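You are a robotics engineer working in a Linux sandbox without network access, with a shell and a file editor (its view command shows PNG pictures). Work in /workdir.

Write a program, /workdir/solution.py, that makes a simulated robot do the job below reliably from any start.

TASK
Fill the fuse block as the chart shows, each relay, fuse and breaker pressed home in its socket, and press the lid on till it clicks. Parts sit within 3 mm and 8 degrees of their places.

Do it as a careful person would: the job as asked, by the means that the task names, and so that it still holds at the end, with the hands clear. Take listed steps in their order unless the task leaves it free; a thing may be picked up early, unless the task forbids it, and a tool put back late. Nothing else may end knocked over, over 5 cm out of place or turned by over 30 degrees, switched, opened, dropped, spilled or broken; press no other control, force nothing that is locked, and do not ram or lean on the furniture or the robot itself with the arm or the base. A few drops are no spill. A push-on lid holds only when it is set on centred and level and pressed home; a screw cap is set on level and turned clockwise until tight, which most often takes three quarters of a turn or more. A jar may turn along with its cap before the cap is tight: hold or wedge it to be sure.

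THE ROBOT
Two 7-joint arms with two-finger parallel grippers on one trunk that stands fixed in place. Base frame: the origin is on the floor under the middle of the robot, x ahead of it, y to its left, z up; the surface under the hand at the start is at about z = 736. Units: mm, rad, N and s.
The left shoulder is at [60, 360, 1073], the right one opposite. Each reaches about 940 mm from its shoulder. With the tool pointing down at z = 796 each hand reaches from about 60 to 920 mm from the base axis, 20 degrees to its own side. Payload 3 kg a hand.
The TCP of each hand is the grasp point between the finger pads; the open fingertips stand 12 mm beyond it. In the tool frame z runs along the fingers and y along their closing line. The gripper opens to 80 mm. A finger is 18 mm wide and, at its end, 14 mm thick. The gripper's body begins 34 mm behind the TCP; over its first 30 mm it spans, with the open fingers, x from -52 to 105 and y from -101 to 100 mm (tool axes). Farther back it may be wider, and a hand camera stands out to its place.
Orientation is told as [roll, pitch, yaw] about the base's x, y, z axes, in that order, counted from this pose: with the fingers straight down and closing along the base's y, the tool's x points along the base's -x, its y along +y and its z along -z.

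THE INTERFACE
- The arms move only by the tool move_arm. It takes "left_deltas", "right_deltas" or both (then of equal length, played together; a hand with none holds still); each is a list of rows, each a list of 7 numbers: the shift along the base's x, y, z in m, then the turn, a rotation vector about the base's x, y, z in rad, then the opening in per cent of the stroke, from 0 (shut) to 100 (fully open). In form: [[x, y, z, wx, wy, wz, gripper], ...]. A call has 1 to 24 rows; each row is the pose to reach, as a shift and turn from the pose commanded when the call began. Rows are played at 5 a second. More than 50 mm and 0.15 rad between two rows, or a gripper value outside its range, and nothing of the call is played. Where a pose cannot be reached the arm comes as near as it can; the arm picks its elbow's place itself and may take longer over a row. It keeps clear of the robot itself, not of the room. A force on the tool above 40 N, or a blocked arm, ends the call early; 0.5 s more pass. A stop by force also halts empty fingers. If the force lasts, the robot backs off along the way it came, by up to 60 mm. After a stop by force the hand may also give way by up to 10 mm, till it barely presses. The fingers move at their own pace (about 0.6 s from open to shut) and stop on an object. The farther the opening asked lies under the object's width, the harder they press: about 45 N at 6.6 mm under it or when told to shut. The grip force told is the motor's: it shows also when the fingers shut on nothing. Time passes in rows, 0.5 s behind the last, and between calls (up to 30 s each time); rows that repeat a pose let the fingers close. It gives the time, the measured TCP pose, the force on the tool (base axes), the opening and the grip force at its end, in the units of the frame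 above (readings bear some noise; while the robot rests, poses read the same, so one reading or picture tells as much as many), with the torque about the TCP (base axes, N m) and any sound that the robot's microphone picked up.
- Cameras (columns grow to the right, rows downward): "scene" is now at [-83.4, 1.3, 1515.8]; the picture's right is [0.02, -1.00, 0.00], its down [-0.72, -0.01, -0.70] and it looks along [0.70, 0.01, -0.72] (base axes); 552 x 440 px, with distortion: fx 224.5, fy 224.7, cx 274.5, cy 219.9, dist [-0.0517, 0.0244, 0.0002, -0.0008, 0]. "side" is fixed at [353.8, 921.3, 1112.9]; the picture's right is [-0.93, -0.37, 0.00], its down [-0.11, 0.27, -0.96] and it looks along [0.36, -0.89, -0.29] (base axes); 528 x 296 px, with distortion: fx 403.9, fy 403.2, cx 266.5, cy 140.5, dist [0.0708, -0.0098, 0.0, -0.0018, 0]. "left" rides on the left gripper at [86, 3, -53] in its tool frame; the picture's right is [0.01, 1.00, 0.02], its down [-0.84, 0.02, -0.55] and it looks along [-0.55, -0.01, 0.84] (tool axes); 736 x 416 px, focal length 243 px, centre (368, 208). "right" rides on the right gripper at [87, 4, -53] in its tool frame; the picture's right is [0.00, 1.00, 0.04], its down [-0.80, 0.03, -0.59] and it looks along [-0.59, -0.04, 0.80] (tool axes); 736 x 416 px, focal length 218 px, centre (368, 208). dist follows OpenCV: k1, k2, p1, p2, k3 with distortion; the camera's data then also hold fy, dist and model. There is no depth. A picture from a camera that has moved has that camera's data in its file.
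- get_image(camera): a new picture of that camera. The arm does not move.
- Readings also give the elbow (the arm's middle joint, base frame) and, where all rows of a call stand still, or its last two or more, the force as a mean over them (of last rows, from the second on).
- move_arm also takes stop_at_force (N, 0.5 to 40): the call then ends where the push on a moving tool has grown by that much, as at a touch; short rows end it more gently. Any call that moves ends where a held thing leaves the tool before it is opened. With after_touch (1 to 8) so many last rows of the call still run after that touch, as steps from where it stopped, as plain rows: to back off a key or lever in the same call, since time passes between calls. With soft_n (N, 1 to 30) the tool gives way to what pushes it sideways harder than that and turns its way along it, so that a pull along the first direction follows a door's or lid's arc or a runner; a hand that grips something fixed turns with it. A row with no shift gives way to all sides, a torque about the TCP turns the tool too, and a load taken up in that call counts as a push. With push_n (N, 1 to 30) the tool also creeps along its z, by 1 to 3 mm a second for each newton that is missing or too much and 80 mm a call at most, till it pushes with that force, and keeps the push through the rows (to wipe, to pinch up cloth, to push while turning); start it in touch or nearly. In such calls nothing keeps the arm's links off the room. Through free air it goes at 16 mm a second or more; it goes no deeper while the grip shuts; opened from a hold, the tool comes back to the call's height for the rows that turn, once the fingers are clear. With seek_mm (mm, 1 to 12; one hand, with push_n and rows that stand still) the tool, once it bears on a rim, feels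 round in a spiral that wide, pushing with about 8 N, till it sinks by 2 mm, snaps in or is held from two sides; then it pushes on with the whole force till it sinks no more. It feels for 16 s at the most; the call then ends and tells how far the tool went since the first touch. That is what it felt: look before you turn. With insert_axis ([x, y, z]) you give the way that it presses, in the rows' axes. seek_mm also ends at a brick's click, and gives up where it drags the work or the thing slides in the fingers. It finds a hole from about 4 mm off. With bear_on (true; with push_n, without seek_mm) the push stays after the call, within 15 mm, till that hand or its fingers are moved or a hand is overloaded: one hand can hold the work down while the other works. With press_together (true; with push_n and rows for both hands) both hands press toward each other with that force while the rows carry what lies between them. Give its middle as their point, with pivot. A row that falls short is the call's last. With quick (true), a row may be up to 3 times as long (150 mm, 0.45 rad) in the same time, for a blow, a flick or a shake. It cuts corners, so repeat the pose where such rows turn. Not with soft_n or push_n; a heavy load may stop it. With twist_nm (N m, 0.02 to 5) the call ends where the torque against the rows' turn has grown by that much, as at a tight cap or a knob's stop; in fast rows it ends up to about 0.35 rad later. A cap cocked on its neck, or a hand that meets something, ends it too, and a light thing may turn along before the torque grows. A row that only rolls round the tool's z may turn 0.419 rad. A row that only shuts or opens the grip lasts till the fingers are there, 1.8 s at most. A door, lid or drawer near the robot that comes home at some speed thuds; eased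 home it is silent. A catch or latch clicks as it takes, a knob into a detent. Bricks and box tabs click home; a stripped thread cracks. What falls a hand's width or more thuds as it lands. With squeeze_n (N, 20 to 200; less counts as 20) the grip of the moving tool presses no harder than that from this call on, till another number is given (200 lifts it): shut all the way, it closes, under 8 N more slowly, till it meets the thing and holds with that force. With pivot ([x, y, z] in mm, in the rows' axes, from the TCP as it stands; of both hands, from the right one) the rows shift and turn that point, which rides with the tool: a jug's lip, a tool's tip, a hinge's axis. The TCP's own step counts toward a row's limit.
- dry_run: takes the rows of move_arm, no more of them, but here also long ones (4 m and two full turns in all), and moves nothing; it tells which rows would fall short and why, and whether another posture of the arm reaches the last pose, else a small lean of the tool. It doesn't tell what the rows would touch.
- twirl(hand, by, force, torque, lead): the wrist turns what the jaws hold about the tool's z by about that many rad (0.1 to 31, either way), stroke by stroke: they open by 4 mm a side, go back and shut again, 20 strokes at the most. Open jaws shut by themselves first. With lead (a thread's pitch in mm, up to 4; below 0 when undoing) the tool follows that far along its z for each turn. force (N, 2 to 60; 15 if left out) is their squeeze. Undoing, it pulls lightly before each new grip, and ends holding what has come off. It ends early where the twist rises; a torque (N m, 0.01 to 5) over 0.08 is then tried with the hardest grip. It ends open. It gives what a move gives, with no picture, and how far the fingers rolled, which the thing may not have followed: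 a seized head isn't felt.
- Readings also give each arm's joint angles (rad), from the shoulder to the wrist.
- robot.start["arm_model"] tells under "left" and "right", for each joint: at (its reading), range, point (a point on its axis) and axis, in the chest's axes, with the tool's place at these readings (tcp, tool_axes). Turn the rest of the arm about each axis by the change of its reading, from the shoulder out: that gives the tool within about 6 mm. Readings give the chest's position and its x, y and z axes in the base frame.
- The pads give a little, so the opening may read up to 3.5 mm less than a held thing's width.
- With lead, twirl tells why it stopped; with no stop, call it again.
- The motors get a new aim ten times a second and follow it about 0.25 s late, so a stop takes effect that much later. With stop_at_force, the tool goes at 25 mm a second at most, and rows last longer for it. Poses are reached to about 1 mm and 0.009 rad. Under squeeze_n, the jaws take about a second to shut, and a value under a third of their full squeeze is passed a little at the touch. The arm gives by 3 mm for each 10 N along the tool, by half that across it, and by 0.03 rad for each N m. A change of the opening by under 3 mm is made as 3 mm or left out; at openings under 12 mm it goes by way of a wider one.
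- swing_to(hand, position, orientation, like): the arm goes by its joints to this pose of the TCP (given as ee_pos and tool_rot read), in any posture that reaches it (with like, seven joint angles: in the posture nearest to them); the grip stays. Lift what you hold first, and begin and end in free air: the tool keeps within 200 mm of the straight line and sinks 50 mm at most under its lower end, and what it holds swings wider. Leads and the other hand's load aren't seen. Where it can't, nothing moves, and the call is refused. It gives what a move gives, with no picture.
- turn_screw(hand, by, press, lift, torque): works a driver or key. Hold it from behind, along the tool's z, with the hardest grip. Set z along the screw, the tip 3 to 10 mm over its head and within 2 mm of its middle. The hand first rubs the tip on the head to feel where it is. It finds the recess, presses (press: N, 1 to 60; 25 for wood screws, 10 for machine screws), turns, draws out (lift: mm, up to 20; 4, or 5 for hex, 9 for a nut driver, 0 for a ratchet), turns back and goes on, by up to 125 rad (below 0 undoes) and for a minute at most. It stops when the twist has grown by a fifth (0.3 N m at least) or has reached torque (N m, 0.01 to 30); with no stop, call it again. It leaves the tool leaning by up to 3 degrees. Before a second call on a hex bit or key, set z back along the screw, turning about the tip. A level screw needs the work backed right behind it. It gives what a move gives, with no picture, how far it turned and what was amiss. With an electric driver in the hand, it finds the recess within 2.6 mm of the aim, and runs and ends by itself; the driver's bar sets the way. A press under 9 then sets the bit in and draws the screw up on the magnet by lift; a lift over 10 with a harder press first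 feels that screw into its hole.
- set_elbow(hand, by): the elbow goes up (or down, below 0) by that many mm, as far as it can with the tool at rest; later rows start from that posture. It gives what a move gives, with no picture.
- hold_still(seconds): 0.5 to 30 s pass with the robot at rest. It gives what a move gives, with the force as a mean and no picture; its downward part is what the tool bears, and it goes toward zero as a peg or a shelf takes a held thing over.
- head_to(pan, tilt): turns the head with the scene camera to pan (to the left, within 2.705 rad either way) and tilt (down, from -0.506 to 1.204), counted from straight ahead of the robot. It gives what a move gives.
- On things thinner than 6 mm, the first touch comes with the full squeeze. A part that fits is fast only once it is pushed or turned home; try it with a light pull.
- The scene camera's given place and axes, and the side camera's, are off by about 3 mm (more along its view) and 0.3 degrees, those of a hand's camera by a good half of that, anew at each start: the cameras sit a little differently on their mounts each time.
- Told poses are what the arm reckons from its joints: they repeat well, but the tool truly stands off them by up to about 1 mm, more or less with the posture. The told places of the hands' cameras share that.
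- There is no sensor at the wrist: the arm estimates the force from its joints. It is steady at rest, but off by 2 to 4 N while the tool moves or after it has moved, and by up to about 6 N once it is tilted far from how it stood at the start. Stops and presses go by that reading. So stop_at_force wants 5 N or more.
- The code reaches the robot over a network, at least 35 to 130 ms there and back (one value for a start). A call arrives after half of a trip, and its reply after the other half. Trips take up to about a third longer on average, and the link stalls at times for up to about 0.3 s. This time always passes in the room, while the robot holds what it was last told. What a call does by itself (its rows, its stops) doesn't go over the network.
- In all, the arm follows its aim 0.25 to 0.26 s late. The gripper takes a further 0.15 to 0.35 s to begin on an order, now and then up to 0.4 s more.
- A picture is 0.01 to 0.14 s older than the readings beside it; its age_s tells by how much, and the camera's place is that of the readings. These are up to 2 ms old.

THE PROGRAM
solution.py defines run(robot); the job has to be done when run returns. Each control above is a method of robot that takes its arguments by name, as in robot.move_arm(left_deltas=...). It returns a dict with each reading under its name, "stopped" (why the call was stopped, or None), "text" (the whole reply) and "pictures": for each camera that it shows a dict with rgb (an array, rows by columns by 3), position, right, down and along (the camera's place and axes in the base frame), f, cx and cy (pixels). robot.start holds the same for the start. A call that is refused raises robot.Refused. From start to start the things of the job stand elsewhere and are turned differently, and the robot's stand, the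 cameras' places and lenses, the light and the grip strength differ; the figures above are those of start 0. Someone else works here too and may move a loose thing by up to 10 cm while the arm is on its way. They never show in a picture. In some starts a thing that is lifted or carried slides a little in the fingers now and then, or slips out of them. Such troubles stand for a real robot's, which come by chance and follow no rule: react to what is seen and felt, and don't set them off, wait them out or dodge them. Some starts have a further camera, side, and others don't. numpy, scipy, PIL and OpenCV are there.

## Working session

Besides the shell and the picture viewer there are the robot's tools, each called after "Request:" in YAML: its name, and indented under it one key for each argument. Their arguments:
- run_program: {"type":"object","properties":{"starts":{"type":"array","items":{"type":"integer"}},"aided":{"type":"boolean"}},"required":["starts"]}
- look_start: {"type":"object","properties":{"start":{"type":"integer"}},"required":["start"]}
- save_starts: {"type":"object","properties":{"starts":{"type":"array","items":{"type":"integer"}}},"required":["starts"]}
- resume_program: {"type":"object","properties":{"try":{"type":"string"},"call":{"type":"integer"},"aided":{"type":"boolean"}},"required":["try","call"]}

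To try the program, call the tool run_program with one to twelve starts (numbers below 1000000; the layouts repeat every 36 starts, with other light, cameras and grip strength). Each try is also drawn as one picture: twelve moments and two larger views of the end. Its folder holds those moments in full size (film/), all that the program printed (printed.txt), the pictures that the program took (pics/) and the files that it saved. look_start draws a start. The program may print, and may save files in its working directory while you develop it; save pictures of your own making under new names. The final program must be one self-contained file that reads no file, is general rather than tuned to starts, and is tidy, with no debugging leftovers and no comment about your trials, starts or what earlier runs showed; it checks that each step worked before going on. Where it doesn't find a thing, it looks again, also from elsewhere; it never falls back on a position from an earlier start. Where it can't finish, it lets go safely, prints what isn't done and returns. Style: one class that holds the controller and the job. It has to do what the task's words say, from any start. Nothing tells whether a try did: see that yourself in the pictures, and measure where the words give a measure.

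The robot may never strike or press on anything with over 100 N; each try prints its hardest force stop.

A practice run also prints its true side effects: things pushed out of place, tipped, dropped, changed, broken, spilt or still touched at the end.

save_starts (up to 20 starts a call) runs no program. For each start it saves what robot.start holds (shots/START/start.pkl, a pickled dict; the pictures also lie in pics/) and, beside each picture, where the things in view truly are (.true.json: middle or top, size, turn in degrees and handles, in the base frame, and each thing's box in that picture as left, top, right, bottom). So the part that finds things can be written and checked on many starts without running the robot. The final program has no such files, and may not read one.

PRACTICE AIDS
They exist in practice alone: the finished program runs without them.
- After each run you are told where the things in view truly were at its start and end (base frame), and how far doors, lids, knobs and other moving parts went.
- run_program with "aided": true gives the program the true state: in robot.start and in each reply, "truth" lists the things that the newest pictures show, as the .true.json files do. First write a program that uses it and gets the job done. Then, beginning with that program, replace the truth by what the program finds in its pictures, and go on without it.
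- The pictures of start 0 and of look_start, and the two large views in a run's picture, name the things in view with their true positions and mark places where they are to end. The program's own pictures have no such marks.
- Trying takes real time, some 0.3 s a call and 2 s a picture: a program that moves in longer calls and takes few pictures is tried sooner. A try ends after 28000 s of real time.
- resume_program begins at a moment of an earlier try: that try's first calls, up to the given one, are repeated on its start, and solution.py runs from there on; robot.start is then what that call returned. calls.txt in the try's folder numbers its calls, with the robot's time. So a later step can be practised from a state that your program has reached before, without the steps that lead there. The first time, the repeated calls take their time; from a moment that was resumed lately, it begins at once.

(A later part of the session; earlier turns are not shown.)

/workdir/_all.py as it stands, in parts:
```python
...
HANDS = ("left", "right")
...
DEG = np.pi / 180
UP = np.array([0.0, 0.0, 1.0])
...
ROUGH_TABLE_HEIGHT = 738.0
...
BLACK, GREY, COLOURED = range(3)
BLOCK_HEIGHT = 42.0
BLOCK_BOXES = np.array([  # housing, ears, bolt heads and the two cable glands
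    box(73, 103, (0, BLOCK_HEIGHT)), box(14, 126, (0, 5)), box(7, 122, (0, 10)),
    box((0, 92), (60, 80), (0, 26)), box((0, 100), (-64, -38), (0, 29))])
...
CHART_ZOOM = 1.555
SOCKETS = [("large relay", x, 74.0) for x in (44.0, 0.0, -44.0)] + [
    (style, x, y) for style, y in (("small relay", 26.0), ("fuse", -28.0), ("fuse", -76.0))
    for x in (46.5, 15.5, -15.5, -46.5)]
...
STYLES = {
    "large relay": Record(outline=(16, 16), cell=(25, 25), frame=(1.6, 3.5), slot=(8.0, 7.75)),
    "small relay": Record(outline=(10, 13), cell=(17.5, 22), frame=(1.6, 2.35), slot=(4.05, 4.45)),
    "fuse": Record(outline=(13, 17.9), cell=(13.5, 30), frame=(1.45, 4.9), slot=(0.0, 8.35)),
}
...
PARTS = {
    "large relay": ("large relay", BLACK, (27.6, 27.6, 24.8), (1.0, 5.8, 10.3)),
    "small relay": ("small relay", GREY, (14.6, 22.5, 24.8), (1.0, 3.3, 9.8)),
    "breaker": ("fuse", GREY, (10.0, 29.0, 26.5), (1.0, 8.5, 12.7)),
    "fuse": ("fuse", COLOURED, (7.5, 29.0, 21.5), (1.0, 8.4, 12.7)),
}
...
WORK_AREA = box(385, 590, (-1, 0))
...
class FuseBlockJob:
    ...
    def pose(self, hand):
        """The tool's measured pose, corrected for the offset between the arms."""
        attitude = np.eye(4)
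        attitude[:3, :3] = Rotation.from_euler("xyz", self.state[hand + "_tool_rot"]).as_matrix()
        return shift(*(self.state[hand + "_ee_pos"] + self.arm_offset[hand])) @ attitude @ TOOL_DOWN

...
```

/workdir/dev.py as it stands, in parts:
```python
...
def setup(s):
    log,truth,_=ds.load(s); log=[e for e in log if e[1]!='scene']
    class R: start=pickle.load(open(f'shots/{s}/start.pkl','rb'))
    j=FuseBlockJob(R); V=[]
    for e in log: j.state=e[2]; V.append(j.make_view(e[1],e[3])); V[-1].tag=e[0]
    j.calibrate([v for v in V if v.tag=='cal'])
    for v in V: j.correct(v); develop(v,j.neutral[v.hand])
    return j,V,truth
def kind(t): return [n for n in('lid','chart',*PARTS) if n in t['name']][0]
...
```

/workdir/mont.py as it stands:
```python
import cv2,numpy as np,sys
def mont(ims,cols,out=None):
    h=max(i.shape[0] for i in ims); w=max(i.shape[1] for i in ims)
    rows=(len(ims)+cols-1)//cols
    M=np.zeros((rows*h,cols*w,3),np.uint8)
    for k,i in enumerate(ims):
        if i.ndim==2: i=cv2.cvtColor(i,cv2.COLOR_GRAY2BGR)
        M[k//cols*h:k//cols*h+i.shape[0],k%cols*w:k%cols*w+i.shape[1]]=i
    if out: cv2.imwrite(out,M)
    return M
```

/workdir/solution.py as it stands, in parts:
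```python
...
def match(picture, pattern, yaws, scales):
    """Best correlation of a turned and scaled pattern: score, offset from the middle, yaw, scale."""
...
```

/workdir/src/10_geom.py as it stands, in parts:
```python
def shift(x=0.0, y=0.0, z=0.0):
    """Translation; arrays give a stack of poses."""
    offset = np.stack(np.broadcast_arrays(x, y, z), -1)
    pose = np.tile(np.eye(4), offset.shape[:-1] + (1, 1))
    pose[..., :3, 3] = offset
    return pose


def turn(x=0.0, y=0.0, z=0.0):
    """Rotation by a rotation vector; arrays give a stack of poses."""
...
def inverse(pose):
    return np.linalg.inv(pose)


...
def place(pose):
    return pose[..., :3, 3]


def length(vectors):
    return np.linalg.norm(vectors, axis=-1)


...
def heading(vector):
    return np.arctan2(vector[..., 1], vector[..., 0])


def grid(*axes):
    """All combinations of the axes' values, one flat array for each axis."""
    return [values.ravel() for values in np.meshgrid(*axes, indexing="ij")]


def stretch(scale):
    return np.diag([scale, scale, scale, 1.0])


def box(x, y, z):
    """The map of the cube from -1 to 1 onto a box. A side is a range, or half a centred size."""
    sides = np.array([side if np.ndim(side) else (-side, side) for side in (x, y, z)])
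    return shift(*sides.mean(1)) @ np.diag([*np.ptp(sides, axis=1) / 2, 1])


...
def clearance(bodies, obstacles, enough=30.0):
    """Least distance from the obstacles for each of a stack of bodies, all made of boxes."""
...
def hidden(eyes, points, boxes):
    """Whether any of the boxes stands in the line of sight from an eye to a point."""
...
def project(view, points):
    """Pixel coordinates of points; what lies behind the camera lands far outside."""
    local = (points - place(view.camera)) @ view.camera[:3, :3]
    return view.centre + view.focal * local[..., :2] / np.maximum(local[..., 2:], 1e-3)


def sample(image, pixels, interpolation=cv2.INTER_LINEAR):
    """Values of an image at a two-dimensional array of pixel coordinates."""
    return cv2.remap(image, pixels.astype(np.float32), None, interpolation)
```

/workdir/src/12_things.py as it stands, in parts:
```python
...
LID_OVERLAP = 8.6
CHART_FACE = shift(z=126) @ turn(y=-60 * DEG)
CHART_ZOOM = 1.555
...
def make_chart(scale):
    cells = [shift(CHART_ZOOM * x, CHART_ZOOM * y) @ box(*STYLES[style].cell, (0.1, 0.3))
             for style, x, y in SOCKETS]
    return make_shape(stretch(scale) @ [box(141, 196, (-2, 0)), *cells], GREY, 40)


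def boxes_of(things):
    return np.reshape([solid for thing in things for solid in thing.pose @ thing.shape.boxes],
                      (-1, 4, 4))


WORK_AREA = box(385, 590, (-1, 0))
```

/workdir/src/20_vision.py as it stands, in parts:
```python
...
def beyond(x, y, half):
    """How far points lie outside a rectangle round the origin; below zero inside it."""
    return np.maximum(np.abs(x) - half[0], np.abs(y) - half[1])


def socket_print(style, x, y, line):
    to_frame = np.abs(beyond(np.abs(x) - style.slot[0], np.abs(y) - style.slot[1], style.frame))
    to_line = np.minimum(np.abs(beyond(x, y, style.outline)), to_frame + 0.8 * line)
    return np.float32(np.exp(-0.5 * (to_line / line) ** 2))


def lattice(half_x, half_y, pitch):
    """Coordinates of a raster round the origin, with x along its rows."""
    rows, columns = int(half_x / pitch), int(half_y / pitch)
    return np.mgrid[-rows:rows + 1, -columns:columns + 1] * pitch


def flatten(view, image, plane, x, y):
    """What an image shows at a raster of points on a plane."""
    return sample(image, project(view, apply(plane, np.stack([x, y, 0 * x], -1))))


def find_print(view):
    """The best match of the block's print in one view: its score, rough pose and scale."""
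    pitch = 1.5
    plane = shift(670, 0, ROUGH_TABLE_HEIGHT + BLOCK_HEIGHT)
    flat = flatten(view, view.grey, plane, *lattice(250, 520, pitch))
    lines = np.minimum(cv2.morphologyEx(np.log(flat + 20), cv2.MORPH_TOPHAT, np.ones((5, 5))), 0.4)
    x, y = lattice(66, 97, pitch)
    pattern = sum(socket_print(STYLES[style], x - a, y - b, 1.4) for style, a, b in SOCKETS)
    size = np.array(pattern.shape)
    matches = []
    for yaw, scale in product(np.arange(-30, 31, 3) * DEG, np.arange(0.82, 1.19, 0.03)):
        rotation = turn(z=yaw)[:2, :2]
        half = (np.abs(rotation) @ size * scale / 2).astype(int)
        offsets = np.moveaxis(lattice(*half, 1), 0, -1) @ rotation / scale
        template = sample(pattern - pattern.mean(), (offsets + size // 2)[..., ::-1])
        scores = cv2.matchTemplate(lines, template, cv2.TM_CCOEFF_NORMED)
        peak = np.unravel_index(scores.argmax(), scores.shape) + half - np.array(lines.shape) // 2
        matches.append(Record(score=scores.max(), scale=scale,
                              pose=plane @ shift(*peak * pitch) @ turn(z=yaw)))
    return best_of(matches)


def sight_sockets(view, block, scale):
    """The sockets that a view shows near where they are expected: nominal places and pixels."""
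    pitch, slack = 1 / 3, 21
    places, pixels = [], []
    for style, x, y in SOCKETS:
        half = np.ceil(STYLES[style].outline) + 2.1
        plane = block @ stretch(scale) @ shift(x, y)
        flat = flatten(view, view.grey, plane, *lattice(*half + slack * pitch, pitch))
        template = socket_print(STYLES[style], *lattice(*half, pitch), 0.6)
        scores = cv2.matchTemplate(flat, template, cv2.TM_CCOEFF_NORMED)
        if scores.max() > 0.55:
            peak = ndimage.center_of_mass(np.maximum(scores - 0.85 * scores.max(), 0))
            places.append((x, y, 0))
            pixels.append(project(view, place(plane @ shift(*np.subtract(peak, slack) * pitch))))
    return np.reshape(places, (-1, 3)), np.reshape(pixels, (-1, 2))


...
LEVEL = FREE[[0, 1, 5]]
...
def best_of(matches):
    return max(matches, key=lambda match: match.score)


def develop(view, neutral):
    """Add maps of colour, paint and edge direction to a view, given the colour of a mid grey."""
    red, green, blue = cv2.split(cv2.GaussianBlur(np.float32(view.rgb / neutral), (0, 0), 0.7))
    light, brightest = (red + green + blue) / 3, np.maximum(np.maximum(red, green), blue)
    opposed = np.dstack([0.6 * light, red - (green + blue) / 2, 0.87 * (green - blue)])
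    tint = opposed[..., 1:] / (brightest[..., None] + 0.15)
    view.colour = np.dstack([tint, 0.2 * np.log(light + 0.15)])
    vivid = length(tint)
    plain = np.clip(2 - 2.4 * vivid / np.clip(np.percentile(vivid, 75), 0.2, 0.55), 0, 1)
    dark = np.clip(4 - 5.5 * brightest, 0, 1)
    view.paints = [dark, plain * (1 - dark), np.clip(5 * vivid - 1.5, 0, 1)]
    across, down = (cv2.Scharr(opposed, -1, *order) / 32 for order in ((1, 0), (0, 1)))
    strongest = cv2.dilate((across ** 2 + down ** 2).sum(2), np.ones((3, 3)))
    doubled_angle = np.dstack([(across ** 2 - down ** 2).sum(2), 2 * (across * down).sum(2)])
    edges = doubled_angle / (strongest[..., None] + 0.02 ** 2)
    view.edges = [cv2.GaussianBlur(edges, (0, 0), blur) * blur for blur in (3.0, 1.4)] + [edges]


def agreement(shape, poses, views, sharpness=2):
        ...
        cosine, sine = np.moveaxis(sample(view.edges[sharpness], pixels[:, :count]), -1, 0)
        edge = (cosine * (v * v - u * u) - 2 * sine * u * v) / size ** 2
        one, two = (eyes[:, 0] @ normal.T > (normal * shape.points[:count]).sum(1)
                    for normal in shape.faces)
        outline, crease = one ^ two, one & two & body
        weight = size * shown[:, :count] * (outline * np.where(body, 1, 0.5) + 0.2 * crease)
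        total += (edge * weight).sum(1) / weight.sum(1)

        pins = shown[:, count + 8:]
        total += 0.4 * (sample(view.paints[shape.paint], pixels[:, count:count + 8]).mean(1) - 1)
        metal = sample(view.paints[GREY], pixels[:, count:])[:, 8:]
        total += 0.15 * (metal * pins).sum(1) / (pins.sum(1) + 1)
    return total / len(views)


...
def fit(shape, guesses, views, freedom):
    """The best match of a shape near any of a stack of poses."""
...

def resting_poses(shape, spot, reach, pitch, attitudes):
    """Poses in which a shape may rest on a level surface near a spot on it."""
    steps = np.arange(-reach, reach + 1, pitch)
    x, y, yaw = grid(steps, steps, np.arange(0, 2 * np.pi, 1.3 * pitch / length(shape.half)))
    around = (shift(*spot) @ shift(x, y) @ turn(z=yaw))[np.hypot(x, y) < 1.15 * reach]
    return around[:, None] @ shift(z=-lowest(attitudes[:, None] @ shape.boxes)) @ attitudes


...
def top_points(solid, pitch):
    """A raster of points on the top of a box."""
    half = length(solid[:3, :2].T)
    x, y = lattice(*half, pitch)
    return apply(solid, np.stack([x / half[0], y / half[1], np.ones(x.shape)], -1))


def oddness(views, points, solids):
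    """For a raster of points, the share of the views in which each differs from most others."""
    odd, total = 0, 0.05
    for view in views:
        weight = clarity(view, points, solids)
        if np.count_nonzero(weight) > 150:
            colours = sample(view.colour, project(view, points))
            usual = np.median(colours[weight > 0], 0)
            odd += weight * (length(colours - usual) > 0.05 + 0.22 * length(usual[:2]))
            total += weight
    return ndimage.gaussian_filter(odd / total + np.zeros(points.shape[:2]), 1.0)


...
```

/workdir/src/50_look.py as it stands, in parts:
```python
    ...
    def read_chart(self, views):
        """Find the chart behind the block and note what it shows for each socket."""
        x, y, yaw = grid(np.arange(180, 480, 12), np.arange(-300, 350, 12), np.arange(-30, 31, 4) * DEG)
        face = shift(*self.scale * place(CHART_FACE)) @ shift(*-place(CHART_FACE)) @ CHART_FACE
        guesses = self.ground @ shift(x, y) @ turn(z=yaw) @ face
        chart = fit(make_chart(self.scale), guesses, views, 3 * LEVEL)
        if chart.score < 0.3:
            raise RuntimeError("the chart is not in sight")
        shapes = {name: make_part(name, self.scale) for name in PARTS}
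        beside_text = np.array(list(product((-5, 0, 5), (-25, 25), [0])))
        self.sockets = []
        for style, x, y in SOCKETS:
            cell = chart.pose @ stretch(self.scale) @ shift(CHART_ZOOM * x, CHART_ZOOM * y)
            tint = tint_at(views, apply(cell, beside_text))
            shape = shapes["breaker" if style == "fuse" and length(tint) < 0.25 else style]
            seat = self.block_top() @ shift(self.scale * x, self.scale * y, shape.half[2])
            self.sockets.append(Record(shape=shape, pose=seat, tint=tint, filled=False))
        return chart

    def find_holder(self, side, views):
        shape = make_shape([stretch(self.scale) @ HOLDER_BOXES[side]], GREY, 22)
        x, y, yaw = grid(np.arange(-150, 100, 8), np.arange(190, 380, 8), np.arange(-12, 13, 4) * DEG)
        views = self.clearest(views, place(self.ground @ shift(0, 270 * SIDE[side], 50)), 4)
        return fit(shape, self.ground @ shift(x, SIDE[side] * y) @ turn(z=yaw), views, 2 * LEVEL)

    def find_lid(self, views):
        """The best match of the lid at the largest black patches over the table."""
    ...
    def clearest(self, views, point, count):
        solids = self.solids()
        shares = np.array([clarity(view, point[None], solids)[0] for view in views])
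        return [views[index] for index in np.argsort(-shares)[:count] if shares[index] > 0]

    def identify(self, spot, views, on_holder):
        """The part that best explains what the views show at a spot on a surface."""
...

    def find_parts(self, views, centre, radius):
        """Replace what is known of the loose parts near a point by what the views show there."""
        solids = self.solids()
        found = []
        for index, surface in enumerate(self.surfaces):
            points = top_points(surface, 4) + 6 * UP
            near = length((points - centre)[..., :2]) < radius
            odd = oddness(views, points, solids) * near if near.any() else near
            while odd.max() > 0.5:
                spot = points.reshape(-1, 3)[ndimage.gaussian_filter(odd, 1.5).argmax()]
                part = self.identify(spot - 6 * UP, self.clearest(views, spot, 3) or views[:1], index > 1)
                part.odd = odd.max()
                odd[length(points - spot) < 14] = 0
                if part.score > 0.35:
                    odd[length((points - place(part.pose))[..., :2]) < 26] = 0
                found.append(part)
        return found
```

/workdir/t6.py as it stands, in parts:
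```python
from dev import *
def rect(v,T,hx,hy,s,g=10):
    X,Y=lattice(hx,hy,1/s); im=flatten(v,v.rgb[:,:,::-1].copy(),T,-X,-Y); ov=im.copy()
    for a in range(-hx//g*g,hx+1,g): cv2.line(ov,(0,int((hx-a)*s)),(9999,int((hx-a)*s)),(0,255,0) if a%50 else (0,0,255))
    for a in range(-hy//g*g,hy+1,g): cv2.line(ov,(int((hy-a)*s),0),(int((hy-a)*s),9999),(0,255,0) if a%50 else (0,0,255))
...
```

```bash
cd /workdir && cat > rep.py <<'EOF'
def rep(f,a,b):
    f='src/'+[n for n in __import__('os').listdir('src') if n.startswith(f)][0]; s=open(f).read(); assert s.count(a)==1,(s.count(a),a); open(f,'w').write(s.replace(a,b))
def cut(f,a,b,new):
    f='src/'+[n for n in __import__('os').listdir('src') if n.startswith(f)][0]; s=open(f).read(); assert s.count(a)==1,(s.count(a),a); i=s.index(a); j=s.index(b,i+1) if b else len(s); open(f,'w').write(s[:i]+new+s[j:])
EOF
python - <<'EOF'
from rep import *
cut('20','        pins = shown[:, count + 8:]','    return total / len','''        if shape.paint is not None:
            paint = sample(view.paints[shape.paint], pixels[:, count:])[:, :8]
            metal, pins = sample(view.paints[GREY], pixels[:, count:])[:, 8:], shown[:, count + 8:]
            total += 0.4 * (paint.mean(1) - 1) + 0.15 * (metal * pins).sum(1) / (pins.sum(1) + 1)
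''')
rep('12','*cells], GREY, 40)','*cells], None, 40)')
rep('12','box(385, 590, (-1, 0))','box(375, 600, (-1, 0))')
rep('20','''    """A raster of points on the top of a box."""
    half = length(solid[:3, :2].T)
    x, y = lattice(*half, pitch)''','''    """A raster of points on the top of a box, away from its edges."""
    half = length(solid[:3, :2].T)
    x, y = lattice(*half - 5, pitch)''')
rep('20',"    odd, total = 0, 0.05\n","    odd, total = np.zeros(points.shape[:2]), 0.05\n")
rep('20',"    return ndimage.gaussian_filter(odd / total + np.zeros(points.shape[:2]), 1.0)","    return odd / total")
cut('50','    def find_parts(',None,'''    def find_parts(self, views, centre, radius):
        """The loose parts that the views show near a point."""
        solids = self.solids()
        matches = []
        for index, surface in enumerate(self.surfaces):
            points = top_points(surface, 3) + 3 * UP
            near = length((points - centre)[..., :2]) < radius
            if not near.any():
                continue
            odd = oddness(views, points, solids)
            unexplained = ndimage.gaussian_filter(odd, 1.3) * near
            while unexplained.max() > 0.55:
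                spot = points.reshape(-1, 3)[(unexplained + 0.01 * ndimage.uniform_filter(odd, 9)).argmax()]
                unexplained[length(points - spot) < 15] = 0
                part = self.identify(spot - 3 * UP, self.clearest(views, spot, 3) or views[:1], index > 1)
                under = hidden(points + 60 * UP, points - 2 * UP, boxes_of([part])[:1])
                sunk = -clearance(boxes_of([part])[None, :1], solids)[0]
                part.dbg = odd[under].mean() if under.any() else 0, sunk
                self.dbg.append(part)
                if part.score > 0.3 and sunk < 7 and odd[under].sum() > 0.6 * under.sum():
                    unexplained[ndimage.binary_dilation(under, iterations=2)] = 0
                    matches.append(part)
        parts = []
        for part in sorted(matches, key=lambda match: -match.score):
            if clearance(boxes_of([part])[None, :1], boxes_of(parts))[0] > -4:
                parts.append(part)
        return parts
''')
EOF
cat > t8.py <<'EOF'
from dev import *
def judge(F,truth,G):
    ok={};bad=[]
    for p in F:
        c=place(p.pose@shift(z=-p.shape.travel/2)); i=np.argmin([length(c-t['centre']) for t in truth]); t=truth[i]; d=length(c-t['centre'])
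        if d<6 and kind(t)==p.shape.name: ok[i]=p
        else: bad.append(f"{p.score:.2f} {p.shape.name[:5]}~{t['name'][:5]}@{d:.0f} {place(inverse(G)@p.pose).round()} {np.array(getattr(p,'dbg',0))}")
    return ok,bad
if __name__=='__main__':
  for s in map(int,sys.argv[1:]):
    j,V,truth=setup(s); t0=time.time(); G=j.ground; j.dbg=[]
    ch=j.read_chart([v for v in V if v.tag=='chart']); print(s,'chart',round(ch.score,2),place(inverse(G)@ch.pose),[(round(heading(x.tint)/DEG),round(float(length(x.tint)),2)) for x in j.sockets[7:]])
    sv=[v for v in V if v.tag in('survey','cal')]
    j.fixtures=np.concatenate([G@stretch(j.scale)@BLOCK_BOXES,[ch.pose@stretch(j.scale)@box(143,198,(-120,1))]])
    H=[j.find_holder(h,sv) for h in HANDS]
    j.fixtures=np.concatenate([j.fixtures,boxes_of(H)]); j.surfaces=[G@WORK_AREA,j.fixtures[0],*boxes_of(H)]
    L=j.find_lid(sv); j.lids=[L]; t=[t for t in truth if kind(t)=='lid'][0]; print('lid',round(L.score,2),place(L.pose)-t['centre'])
    F=j.find_parts(sv,place(G),1e4); ok,bad=judge(F,truth,G)
    print(len(j.dbg),'spots',round(time.time()-t0),'s; ok',np.sort([p.score for p in ok.values()]),min(p.dbg[0] for p in ok.values()),'\n missed',[(t['name'],t['centre']) for i,t in enumerate(truth) if i not in ok and kind(t) in PARTS],'\n false',bad[:8])
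EOF
(python t8.py 25 23 > /tmp/a.txt 2>&1 &  python t8.py 10 2 > /tmp/b.txt 2>&1; wait); cat /tmp/a.txt /tmp/b.txt | cut -c1-500
```

```text
25 chart 0.65 [ 316.23 -105.32  133.28] [(2, 0.76), (128, 0.61), (-139, 0.64), (127, 0.03), (55, 0.82), (28, 0.74), (128, 0.62), (134, 0.03)]
lid 0.63 [-0.72  0.21 -7.64]
80 spots 79 s; ok [0.42 0.42 0.45 0.48 0.49 0.51 0.52 0.58 0.59 0.6  0.61 0.62 0.65 0.7  0.71] 0.688892132674058 
 missed [] 
 false []
Traceback (most recent call last):
  File "/workdir/t8.py", line 12, in <module>
    ch=j.read_chart([v for v in V if v.tag=='chart']); print(s,'chart',round(ch.score,2),place(inverse(G)@ch.pose),[(round(heading(x.tint)/DEG),round(float(length(x.tint)),2)) for x in j.sockets[7:]])
  File "/workdir/_all.py", line 634, in read_chart
    raise RuntimeError("the chart is not in sight")
RuntimeError: the chart is not in sight
Traceback (most recent call last):
  File "/workdir/t8.py", line 12, in <module>
    ch=j.read_chart([v for v in V if v.tag=='chart']); print(s,'chart',round(ch.score,2),place(inverse(G)@ch.pose),[(round(heading(x.tint)/DEG),round(float(length(x.tint)),2)) for x in j.sockets[7:]])
  File "/workdir/_all.py", line 634, in read_chart
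    raise RuntimeError("the chart is not in sight")
RuntimeError: the chart is not in sight
```

```bash
cd /workdir && cat > t9.py <<'EOF'
from t6 import *
ims=[]
for s in (23,10,2):
    j,V,truth=setup(s); vs=[v for v in V if v.tag=='chart']; R=[]
    for k in np.arange(.9,1.11,.02):
        x, y, yaw = grid(np.arange(240, 400, 12), np.arange(-150, 200, 12), np.arange(-16, 17, 4) * DEG)
        m=fit(make_chart(k),j.ground@shift(x,y,126*k)@turn(z=yaw)@turn(y=-60*DEG),vs,3*LEVEL); m.k=k; R.append(m)
    m=best_of(R); print(s,j.scale,m.k,np.array([r.score for r in R]),place(inverse(j.ground)@m.pose))
    ims+=[rect(v,m.pose@stretch(m.k),150,220,1,50) for v in vs]
mont(ims,3,'v/a.png')
EOF
python t9.py
```

```text
23 0.980389646185218 1.0 [0.3  0.28 0.26 0.24 0.23 0.33 0.32 0.28 0.26 0.22 0.32] [306.07  34.67 126.  ]
10 1.0316494070588105 1.0 [0.25 0.29 0.26 0.25 0.25 0.33 0.3  0.26 0.3  0.25 0.27] [299.44 -31.99 126.  ]
2 1.059177938992097 1.06 [0.25 0.28 0.27 0.29 0.25 0.28 0.43 0.54 0.55 0.34 0.26] [315.12  76.13 133.56]
```

View /workdir/v/a.png

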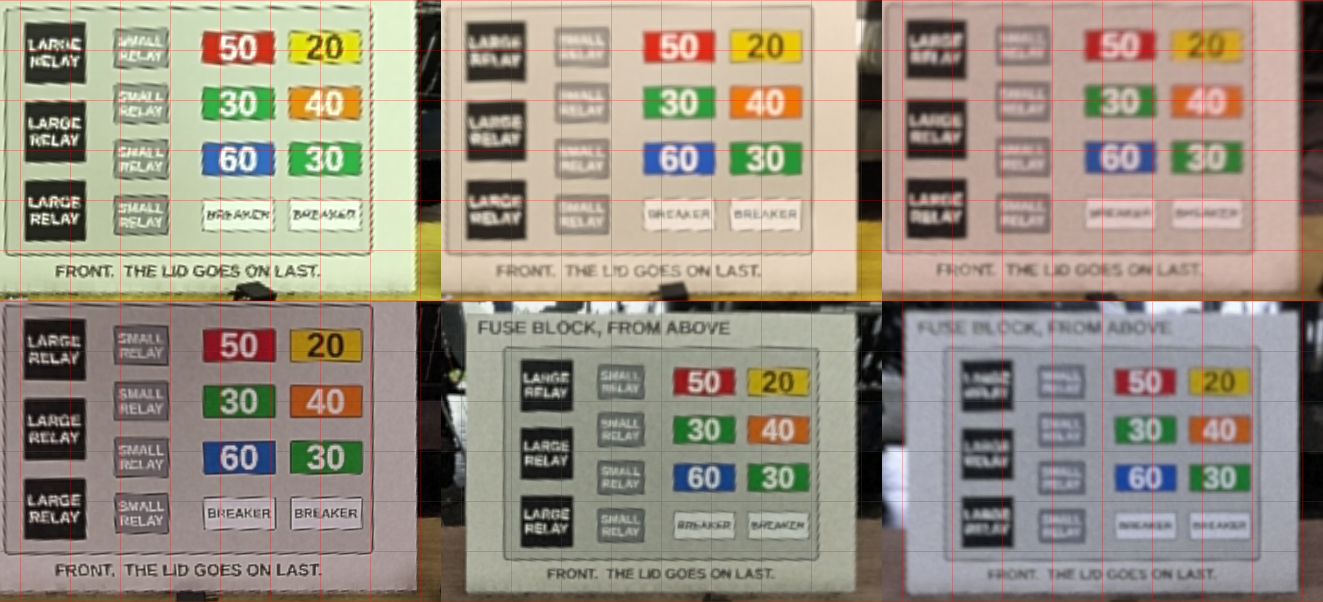

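```bash
cd /workdir && python - <<'EOF'
from rep import *
cut('20','def find_print(','def sight_sockets','''def match_pattern(flat, pattern, plane, pitch, yaws, scales):
    """The best correlation of a turned and scaled pattern with a raster on a plane."""
    size = np.array(pattern.shape)
    matches = []
    for yaw, scale in product(yaws, scales):
        rotation = turn(z=yaw)[:2, :2]
        half = (np.abs(rotation) @ size * scale / 2).astype(int)
        offsets = np.moveaxis(lattice(*half, 1), 0, -1) @ rotation / scale
        template = sample(np.float32(pattern - pattern.mean()), (offsets + size // 2)[..., ::-1])
        scores = cv2.matchTemplate(flat, template, cv2.TM_CCOEFF_NORMED)
        peak = np.unravel_index(scores.argmax(), scores.shape) + half - np.array(flat.shape) // 2
        matches.append(Record(score=scores.max(), scale=scale,
                              pose=plane @ shift(*peak * pitch) @ turn(z=yaw)))
    return best_of(matches)


def find_print(view):
    """The rough pose and scale of the block's top in one view."""
    pitch = 1.5
    plane = shift(670, 0, ROUGH_TABLE_HEIGHT + BLOCK_HEIGHT)
    flat = flatten(view, view.grey, plane, *lattice(250, 520, pitch))
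    lines = np.minimum(cv2.morphologyEx(np.log(flat + 20), cv2.MORPH_TOPHAT, np.ones((5, 5))), 0.4)
    x, y = lattice(66, 97, pitch)
    pattern = sum(socket_print(STYLES[style], x - a, y - b, 1.4) for style, a, b in SOCKETS)
    return match_pattern(lines, pattern, plane, pitch,
                         np.arange(-30, 31, 3) * DEG, np.arange(0.82, 1.19, 0.03))


''')
cut('20','def resting_poses(','def resting_poses(' and '    """Poses in which','''def find_chart(views, ground):
    """The pose and scale of the chart's face, which leans back from the table behind the block."""
    pitch = 4
    x, y = lattice(135, 190, pitch)
    pattern = -sum(beyond(x - CHART_ZOOM * a, y - CHART_ZOOM * b, STYLES[style].cell) < 0
                   for style, a, b in SOCKETS)
    guesses = []
    for view, yaw in product(views, np.arange(-32, 33, 4) * DEG):
        plane = ground @ shift(320, 0, CHART_HEIGHT / 2) @ turn(z=yaw) @ turn(y=-60 * DEG)
        flat = flatten(view, np.float32(view.rgb.min(2)), plane, *lattice(350, 700, pitch))
        guess = match_pattern(flat, pattern, plane, pitch, [0], np.geomspace(0.6, 1.8, 45))
        eye, ray = place(view.camera), place(guess.pose) - place(view.camera)
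        to_table = (eye[2] - ground[2, 3]) / (guess.scale * CHART_HEIGHT / 2 - ray[2])
        guess.pose[:3, 3], guess.scale = eye + to_table * ray, to_table * guess.scale
        guesses.append(guess)
    guess = best_of(guesses)
    x, y, yaw = grid(np.arange(-24, 25, 8), np.arange(-16, 17, 8), np.arange(-6, 7, 3) * DEG)
    matches = []
    for scale in guess.scale * np.linspace(0.95, 1.05, 7):
        poses = turn(z=yaw) @ guess.pose
        poses[:, :3, 3] = place(shift(x, y, (scale - guess.scale) * CHART_HEIGHT / 2) @ guess.pose)
        matches.append(fit(make_chart(scale), poses, views, 2 * LEVEL))
    return best_of(matches)


def resting_poses(shape, spot, reach, pitch, attitudes):
''')
rep('12','CHART_FACE = shift(z=126) @ turn(y=-60 * DEG)','CHART_HEIGHT = 252.0')
rep('12','*cells], None, 40)','*cells], None, 40, scale=scale)')
cut('50','        x, y, yaw = grid(np.arange(180, 480','        if chart.score','        chart = find_chart(views, self.ground)\n')
rep('50','cell = chart.pose @ stretch(self.scale)','cell = chart.pose @ stretch(chart.shape.scale)')
rep('20','''    view.colour = np.dstack([tint, 0.2 * np.log(light + 0.15)])''','''    unprinted = cv2.morphologyEx(light, cv2.MORPH_OPEN, np.ones((7, 7)))
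    view.colour = np.dstack([tint, 0.2 * np.log(unprinted + 0.15)])''')
rep('50','''        matches = []
        for shape in shapes:
''','''        around = place(shift(*spot) @ shift(*grid((-8, 0, 8), (-8, 0, 8), [6])))[None]
        paints = np.mean([[sample(paint, project(view, around)) for paint in view.paints]
                          for view in views], 0).max((1, 2))
        matches = []
        for shape in [shape for shape in shapes if paints[shape.paint] >= 0.6 * paints.max()]:
''')
EOF
sed -i 's/ch.pose@stretch(j.scale)/ch.pose@stretch(ch.shape.scale)/; s/round(ch.score,2),/round(ch.score,2),round(ch.shape.scale,2),/' t8.py
(python t8.py 25 23 > /tmp/a.txt 2>&1 &  python t8.py 10 2 > /tmp/b.txt 2>&1; wait); cat /tmp/a.txt /tmp/b.txt | cut -c1-500
```

```text
25 chart 0.65 1.06 [ 316.57 -105.35  133.44] [(2, 0.76), (128, 0.61), (-140, 0.64), (127, 0.03), (55, 0.82), (29, 0.74), (128, 0.62), (135, 0.03)]
lid 0.63 [-0.72  0.21 -7.64]
74 spots 51 s; ok [0.42 0.42 0.45 0.48 0.49 0.51 0.52 0.58 0.59 0.6  0.61 0.62 0.65 0.7  0.71] 0.688892132674058 
 missed [] 
 false []
23 chart 0.65 1.15 [312.03  66.26 144.77] [(5, 0.75), (133, 0.59), (-138, 0.63), (-136, 0.02), (57, 0.85), (34, 0.77), (133, 0.61), (-124, 0.02)]
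lid 0.75 [ 0.63  1.87 -6.48]
50 spots 36 s; ok [0.45 0.46 0.48 0.49 0.51 0.52 0.57 0.63 0.64 0.64 0.64 0.69 0.74 0.76 0.78] 0.7015692517573909 
 missed [] 
 false ['0.48 fuse~orang@19 [102.   0.  26.] [  0.73 -20.04]', '0.30 fuse~yello@15 [131. -65.  23.] [  0.61 -27.84]']bash:  2854 Killed                     python t8.py 10 2 > /tmp/b.txt 2>&1
```

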